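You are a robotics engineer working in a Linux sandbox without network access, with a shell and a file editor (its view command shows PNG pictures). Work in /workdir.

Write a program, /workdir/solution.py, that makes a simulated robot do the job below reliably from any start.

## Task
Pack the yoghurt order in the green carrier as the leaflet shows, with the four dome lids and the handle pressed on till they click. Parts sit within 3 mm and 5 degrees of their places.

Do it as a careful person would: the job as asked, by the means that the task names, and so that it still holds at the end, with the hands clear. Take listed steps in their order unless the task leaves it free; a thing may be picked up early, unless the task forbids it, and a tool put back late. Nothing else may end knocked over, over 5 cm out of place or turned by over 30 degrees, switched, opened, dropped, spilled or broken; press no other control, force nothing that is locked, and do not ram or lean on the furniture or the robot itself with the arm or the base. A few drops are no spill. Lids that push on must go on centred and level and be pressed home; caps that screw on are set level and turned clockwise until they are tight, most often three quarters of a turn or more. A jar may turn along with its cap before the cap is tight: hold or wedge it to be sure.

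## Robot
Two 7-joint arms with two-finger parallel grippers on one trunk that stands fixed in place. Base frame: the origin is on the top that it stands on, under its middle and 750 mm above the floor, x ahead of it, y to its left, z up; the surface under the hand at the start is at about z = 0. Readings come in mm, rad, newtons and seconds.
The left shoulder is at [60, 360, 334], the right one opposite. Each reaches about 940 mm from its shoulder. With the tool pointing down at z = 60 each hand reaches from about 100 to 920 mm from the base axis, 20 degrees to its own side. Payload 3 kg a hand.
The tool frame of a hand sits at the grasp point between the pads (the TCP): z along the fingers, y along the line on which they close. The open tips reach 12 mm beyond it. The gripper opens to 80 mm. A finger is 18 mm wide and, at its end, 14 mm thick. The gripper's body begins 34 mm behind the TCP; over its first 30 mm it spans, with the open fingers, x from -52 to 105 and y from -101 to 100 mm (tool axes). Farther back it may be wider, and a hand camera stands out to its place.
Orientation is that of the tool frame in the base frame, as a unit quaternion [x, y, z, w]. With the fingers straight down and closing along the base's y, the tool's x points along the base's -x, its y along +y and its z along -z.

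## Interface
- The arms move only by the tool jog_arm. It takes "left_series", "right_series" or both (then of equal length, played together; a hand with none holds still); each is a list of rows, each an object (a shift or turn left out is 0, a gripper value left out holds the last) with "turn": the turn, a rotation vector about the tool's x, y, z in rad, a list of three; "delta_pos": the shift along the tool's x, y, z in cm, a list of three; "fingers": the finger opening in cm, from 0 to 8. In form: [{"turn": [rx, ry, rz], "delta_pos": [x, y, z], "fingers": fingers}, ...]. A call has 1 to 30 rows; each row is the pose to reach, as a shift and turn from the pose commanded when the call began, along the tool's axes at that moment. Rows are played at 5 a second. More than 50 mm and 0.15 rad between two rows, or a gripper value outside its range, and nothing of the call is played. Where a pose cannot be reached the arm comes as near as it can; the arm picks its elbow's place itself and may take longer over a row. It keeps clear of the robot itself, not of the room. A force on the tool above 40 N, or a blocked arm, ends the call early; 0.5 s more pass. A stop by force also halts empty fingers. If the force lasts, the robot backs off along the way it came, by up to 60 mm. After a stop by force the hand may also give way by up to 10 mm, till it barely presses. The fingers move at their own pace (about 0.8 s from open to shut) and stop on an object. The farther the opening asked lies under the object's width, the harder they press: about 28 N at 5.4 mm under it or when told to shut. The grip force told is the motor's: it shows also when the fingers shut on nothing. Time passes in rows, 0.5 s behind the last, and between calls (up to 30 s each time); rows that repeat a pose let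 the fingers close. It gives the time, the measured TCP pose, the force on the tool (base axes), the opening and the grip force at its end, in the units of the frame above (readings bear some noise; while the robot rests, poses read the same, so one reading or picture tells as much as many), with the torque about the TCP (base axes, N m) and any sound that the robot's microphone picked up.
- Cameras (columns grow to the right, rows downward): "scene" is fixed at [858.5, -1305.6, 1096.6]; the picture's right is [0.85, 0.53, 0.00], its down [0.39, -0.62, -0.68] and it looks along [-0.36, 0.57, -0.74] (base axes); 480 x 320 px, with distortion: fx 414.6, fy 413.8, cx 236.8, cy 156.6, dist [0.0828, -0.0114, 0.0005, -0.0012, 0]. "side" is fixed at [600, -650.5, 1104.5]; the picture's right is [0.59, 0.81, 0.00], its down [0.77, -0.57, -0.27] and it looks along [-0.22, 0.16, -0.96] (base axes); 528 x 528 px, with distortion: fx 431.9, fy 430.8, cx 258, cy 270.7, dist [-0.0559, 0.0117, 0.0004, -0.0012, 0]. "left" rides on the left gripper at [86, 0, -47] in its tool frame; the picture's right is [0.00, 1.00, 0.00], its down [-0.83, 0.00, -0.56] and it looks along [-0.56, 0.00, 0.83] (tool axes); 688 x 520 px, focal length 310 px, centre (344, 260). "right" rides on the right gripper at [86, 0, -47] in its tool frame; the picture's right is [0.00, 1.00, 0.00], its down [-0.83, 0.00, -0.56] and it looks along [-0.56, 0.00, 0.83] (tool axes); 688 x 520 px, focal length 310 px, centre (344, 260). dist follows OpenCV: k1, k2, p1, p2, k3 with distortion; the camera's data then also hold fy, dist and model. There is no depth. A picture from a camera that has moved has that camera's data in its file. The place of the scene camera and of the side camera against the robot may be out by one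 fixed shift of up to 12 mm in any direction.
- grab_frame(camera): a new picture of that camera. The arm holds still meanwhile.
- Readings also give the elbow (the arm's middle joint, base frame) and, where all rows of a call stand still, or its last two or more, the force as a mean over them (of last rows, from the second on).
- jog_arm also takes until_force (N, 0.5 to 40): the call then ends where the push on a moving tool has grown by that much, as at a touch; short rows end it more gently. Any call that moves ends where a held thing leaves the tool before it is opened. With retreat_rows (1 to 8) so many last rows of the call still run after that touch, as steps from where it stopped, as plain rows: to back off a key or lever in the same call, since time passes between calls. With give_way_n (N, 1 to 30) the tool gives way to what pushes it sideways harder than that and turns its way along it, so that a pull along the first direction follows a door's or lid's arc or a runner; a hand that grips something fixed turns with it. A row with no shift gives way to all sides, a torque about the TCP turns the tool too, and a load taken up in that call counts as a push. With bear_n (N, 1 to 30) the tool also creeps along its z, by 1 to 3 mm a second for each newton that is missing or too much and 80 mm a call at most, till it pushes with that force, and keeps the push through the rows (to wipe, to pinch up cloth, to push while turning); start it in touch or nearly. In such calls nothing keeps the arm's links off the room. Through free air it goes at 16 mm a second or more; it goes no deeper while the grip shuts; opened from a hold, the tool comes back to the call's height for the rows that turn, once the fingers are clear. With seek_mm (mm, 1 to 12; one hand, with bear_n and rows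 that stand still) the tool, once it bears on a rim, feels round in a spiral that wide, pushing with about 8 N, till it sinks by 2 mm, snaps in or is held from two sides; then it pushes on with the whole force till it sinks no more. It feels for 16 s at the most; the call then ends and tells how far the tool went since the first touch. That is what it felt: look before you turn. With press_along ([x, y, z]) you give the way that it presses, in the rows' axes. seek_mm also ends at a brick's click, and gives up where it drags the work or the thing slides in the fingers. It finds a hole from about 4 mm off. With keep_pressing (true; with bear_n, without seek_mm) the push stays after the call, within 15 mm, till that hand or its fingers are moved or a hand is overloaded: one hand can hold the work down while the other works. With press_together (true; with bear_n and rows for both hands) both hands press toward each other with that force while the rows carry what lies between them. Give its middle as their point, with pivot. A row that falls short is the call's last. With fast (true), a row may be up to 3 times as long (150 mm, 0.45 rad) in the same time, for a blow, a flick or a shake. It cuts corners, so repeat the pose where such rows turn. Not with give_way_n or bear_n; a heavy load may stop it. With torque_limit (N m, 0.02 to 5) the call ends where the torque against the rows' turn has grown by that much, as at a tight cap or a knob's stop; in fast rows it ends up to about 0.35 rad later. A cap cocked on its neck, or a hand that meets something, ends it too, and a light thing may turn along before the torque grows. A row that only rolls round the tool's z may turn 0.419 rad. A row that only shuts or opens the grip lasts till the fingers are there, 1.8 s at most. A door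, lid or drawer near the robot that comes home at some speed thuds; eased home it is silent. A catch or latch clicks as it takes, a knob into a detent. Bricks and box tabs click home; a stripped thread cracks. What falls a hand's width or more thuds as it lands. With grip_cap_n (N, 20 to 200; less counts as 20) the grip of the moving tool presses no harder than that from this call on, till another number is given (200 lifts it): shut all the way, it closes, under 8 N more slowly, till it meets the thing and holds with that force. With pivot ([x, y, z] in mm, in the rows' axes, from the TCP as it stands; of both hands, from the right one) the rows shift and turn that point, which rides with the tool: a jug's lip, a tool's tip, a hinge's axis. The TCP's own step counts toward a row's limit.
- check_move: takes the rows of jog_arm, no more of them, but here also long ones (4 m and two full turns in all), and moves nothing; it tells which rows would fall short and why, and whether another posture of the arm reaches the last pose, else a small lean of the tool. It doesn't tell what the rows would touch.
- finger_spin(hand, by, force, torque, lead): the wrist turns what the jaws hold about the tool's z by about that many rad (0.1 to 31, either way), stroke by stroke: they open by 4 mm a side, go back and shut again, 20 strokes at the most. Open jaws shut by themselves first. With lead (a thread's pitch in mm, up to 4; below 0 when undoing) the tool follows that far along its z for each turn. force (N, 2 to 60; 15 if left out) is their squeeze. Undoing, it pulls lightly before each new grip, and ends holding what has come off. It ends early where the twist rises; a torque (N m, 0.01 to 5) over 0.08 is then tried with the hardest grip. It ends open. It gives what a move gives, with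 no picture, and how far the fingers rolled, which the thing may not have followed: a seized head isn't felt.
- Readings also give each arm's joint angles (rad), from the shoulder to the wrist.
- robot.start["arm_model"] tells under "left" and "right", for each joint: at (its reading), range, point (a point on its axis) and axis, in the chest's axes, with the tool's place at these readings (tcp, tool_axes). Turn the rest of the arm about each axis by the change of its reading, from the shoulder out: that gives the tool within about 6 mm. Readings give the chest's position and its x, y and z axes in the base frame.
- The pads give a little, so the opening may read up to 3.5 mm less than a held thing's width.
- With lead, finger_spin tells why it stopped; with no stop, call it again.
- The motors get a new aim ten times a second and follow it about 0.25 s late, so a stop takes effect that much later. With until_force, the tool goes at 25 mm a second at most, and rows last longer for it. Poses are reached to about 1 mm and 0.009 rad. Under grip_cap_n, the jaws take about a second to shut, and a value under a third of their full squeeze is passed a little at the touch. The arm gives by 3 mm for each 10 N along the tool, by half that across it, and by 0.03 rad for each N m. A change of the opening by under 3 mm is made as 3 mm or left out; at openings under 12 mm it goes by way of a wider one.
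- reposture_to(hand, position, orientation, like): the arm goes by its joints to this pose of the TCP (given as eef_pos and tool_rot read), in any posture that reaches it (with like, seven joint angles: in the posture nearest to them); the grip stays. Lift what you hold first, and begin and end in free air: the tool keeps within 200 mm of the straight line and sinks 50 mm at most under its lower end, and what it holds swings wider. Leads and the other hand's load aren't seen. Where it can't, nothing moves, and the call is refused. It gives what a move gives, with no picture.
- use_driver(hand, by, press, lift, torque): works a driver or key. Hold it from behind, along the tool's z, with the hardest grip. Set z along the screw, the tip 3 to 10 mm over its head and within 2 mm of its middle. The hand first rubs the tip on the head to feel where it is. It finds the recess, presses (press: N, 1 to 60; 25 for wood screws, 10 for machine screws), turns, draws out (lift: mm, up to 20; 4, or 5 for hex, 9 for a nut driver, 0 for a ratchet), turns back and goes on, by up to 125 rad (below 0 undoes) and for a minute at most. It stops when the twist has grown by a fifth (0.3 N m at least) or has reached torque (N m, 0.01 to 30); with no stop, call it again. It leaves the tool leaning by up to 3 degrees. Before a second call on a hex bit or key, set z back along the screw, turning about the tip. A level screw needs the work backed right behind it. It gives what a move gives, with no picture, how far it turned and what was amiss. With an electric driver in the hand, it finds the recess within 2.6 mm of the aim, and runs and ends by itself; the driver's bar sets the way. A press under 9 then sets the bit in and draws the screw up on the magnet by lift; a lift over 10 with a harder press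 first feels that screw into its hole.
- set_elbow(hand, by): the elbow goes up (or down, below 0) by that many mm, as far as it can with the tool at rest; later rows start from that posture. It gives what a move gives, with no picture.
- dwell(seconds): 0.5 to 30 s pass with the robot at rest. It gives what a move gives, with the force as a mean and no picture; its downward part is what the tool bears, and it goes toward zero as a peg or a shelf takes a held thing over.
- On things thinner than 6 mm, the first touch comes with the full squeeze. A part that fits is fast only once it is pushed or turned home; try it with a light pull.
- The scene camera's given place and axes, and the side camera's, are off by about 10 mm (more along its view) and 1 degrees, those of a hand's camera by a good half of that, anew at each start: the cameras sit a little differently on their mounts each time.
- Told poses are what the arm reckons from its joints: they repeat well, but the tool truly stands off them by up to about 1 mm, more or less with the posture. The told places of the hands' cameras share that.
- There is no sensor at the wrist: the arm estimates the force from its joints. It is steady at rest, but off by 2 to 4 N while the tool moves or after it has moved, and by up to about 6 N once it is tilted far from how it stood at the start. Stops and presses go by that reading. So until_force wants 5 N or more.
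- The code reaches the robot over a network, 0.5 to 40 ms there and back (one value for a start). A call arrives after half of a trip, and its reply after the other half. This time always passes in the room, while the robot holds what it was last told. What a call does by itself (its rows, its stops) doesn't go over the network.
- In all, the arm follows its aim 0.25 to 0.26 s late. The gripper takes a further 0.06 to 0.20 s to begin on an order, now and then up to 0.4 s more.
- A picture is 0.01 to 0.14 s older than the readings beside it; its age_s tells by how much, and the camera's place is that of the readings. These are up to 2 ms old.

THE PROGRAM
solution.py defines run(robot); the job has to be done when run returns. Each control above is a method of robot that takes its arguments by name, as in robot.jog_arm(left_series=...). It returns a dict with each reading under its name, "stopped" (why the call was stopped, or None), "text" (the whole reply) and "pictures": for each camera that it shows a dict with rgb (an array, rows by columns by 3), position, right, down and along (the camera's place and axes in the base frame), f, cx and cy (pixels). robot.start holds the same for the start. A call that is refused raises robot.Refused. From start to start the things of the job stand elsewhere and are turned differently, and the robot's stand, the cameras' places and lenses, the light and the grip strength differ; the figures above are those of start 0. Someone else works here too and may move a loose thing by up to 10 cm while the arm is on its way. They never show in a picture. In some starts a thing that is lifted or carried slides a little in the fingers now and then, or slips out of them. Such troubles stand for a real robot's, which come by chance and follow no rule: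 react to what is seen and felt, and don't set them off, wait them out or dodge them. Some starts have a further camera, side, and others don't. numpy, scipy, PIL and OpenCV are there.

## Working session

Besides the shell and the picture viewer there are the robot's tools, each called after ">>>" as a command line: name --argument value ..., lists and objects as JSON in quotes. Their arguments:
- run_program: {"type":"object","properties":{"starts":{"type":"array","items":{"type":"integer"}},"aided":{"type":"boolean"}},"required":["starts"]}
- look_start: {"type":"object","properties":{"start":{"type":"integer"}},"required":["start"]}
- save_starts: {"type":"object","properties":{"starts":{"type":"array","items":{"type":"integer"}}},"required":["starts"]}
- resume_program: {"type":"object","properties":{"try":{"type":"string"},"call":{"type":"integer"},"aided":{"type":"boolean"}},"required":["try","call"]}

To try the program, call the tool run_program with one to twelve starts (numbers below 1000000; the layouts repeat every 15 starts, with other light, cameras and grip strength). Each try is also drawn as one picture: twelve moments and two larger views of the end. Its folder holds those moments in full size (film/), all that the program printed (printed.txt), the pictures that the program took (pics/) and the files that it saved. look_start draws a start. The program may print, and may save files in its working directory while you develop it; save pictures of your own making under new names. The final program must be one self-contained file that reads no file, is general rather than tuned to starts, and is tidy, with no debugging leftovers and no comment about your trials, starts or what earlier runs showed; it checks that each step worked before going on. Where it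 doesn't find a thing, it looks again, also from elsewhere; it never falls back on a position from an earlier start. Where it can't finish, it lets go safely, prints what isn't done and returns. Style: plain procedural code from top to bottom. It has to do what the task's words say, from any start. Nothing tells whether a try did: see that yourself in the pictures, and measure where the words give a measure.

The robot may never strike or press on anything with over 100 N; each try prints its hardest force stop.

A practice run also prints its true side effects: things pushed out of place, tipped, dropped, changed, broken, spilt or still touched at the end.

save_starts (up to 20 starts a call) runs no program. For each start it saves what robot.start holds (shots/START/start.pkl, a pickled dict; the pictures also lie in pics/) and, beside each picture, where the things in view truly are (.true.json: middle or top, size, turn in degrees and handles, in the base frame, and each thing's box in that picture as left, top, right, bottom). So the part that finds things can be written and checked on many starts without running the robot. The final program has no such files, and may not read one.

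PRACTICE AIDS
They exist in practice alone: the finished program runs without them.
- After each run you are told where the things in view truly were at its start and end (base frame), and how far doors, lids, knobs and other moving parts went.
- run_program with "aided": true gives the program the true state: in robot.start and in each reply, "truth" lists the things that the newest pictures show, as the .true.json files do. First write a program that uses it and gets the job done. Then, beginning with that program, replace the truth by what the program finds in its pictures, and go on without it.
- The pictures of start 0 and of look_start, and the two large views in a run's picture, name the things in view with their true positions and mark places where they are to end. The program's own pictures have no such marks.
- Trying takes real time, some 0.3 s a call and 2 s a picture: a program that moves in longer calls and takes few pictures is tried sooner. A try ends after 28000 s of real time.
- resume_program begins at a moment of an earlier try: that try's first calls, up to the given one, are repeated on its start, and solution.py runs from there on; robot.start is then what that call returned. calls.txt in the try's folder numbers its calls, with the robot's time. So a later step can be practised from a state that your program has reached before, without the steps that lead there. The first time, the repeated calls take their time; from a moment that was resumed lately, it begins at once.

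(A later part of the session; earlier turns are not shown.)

View /workdir/pics/ends44.png

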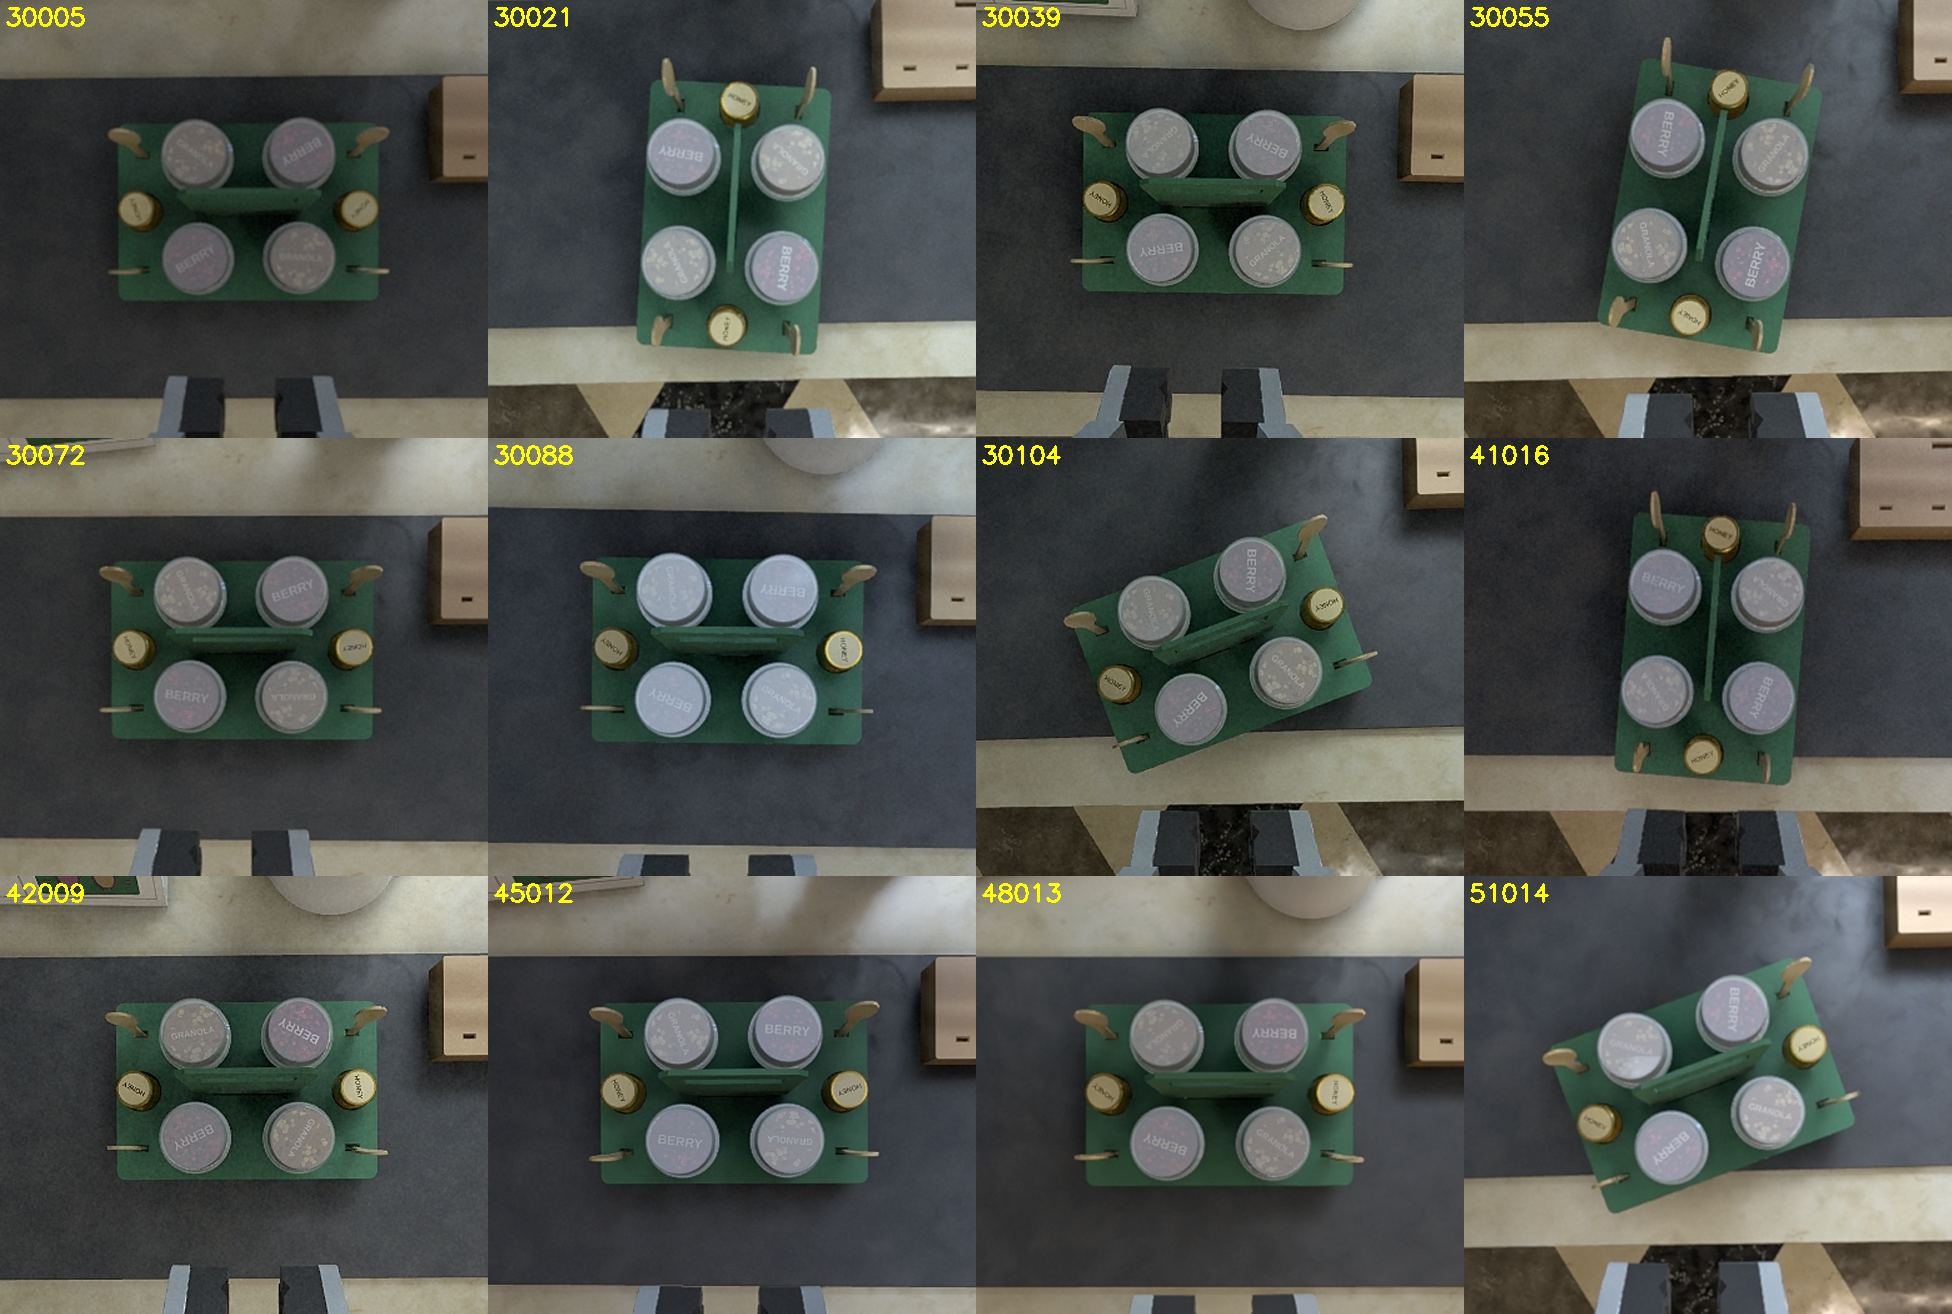

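View /workdir/runs/044_start30055/film.png

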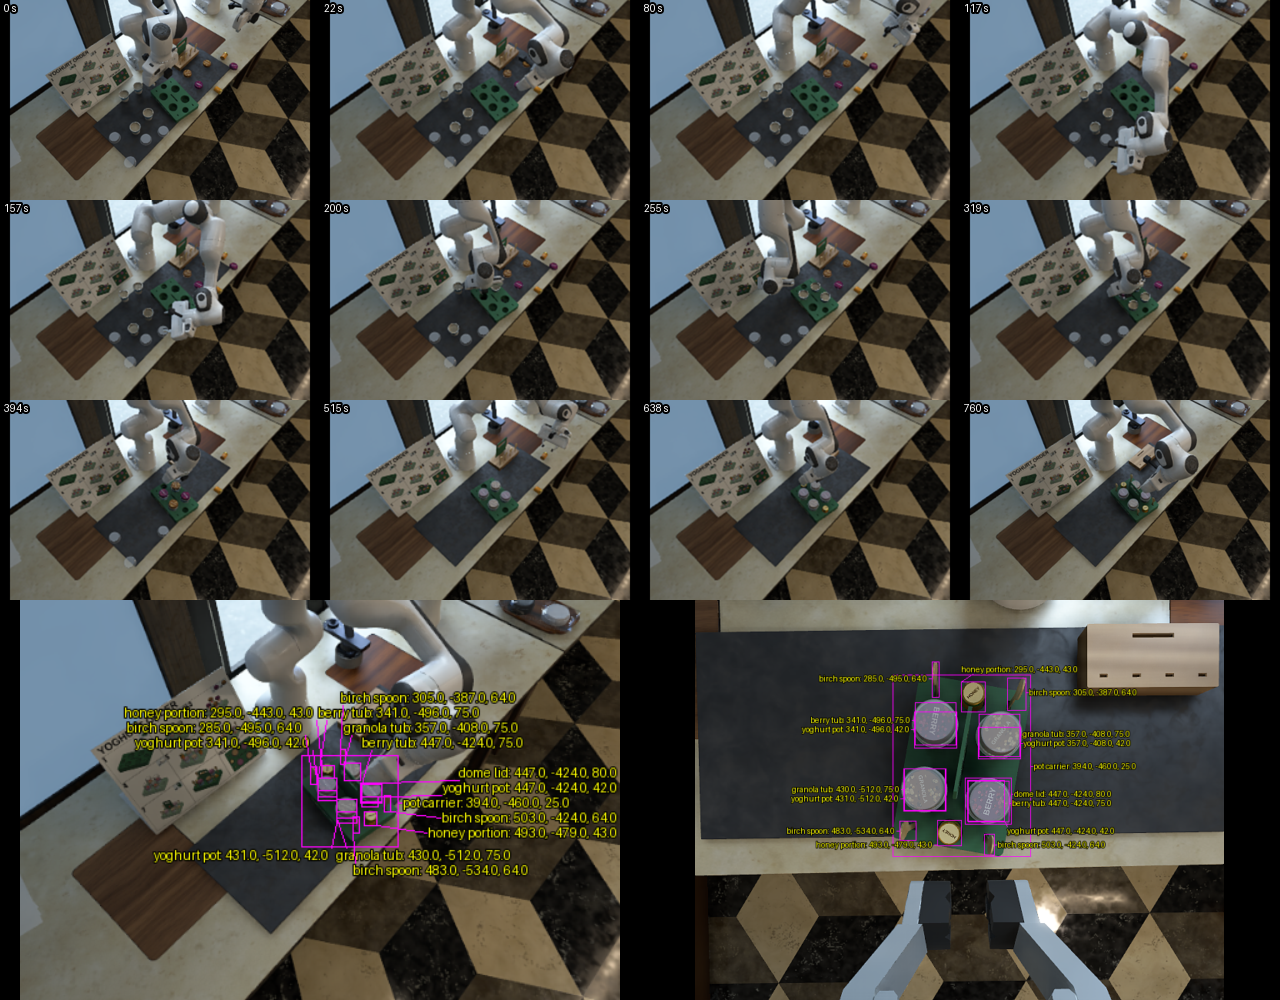

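```bash
cd /workdir && grep -n "#" solution.py | grep -v -- "-----" | cut -c1-150; echo; grep -n "print(\|^import\|^from" solution.py; grep -nic "debug\|todo\|trial\|truth\|start0" solution.py; cat runs/04[34]_*/printed.txt | sort | uniq -c; cmp solution.py runs/044_start51014/solution.py && echo "same as last run"
```

```text
91:ELBOW_LEAST_X, ELBOW_LEAST_Z = -100.0, 440.0  # a wall stands behind the arm, and the leaflet beside it
92:SELF_MARGIN = 40  # the robot keeps this far from itself
360:# Round parts: the outline as (radius, height) from foot to top, and the circles that show as edges.
375:# Flat parts stand in their x-z plane: their thickness, and the right half of their outline from the foot up.
383:# Blocks: length, width, height, and their openings as (x, y, radius) or (x, y, half length, half width).
395:# The leaflet's steps: each part's kind and its seat, which is a kind of block and a place in that block's frame.
406:# The leaflet is on a wedge that faces along its x. Its frame is in the middle of the lower edge.
408:LEAFLET_LINES = (-210, -200, -67, 67, 200, 210)  # its sides, and the lines between its pictures
727:# Where else a round part may come to stand when it falls: at which level, and whether upside down.
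732:# A part's colour, and circles (radius, height) on which it shows.
736:CARRIER_COLOUR = np.array([0.54, 1, 0.74])  # in neutral light
1147:# Ways to grip a part: the turn about its axis, how high over its foot the fingertips end, its width
1148:# there, the opening to take it with, and a cost.
1159:# For a part that is upside down: how far past its foot the fingertips end, its width there, and the opening.
1163:# Where on its axis a part that has fallen over may be gripped.
1165:LYING = {"pot": 84, "honey": 90, "spoon": 90, "handle": 90}  # the tilt at which a part lies
1167:# Where a lying flat part may be pinched, and its width there: the spoon's bowl and the handle's side bars.
1170:# How deep a part goes into its seat, and how far short of that it may be let go.
1173:PINCH_DROPS = {"spoon": (20,)}  # any deeper, the slot may lever it out of the fingertips
1174:HOVER = 60  # how high over its place the hand begins a straight way down
1175:LOOSE = 9  # by how much the fingers open to let go in the carrier
1425:# Ways to look at a place: the distance, the yaw and the lean.
1599:TOUCH = 8  # the force that counts as a touch, in N
1600:PRESSES = (22, 30)  # the forces to try in turn till a part clicks
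1601:HANDOVER = shift(540, -75, 300) @ turn(X, -np.pi / 2) @ turn(Z, np.pi / 2)  # a part's pose between the two hands
1902:            travel(world, plan["joints"])  # back over the place where it was taken
1956:        reading=robot.start,  # the robot's last reply
1957:        things=[],  # what has been found: each with its kind, its pose and, once it sits in one, its seat
1958:        held=None,  # the part in the right hand
1959:        floor=160,  # the level to stay above; high until the table has been seen
1961:        doubt=0,  # grows with each failed try; plans then vary, and may come nearer to the robot itself
1963:        refused=[],  # postures that the robot would not go to
1964:        balance=np.ones(3),  # takes the light's cast out of a colour
1973:            look_at(world, centre(things_of(world, "carrier")[0]), 380, 0, 34)  # takes the hand clear

12:from contextlib import suppress
14:import cv2
15:import numpy as np
16:from scipy.spatial import ConvexHull, cKDTree
17:from scipy.spatial.transform import Rotation
1880:        print(f"The {part['kind']} has slipped out of the fingers.")
1975:        print("The robot refused a move:", refusal)
1979:    print("Not packed: " + ", ".join(left) if left else "The order is packed.")
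0
      2 The berry has slipped out of the fingers.
      1 The handle has slipped out of the fingers.
      1 The honey has slipped out of the fingers.
     24 The order is packed.
      1 The pot has slipped out of the fingers.
same as last run
```

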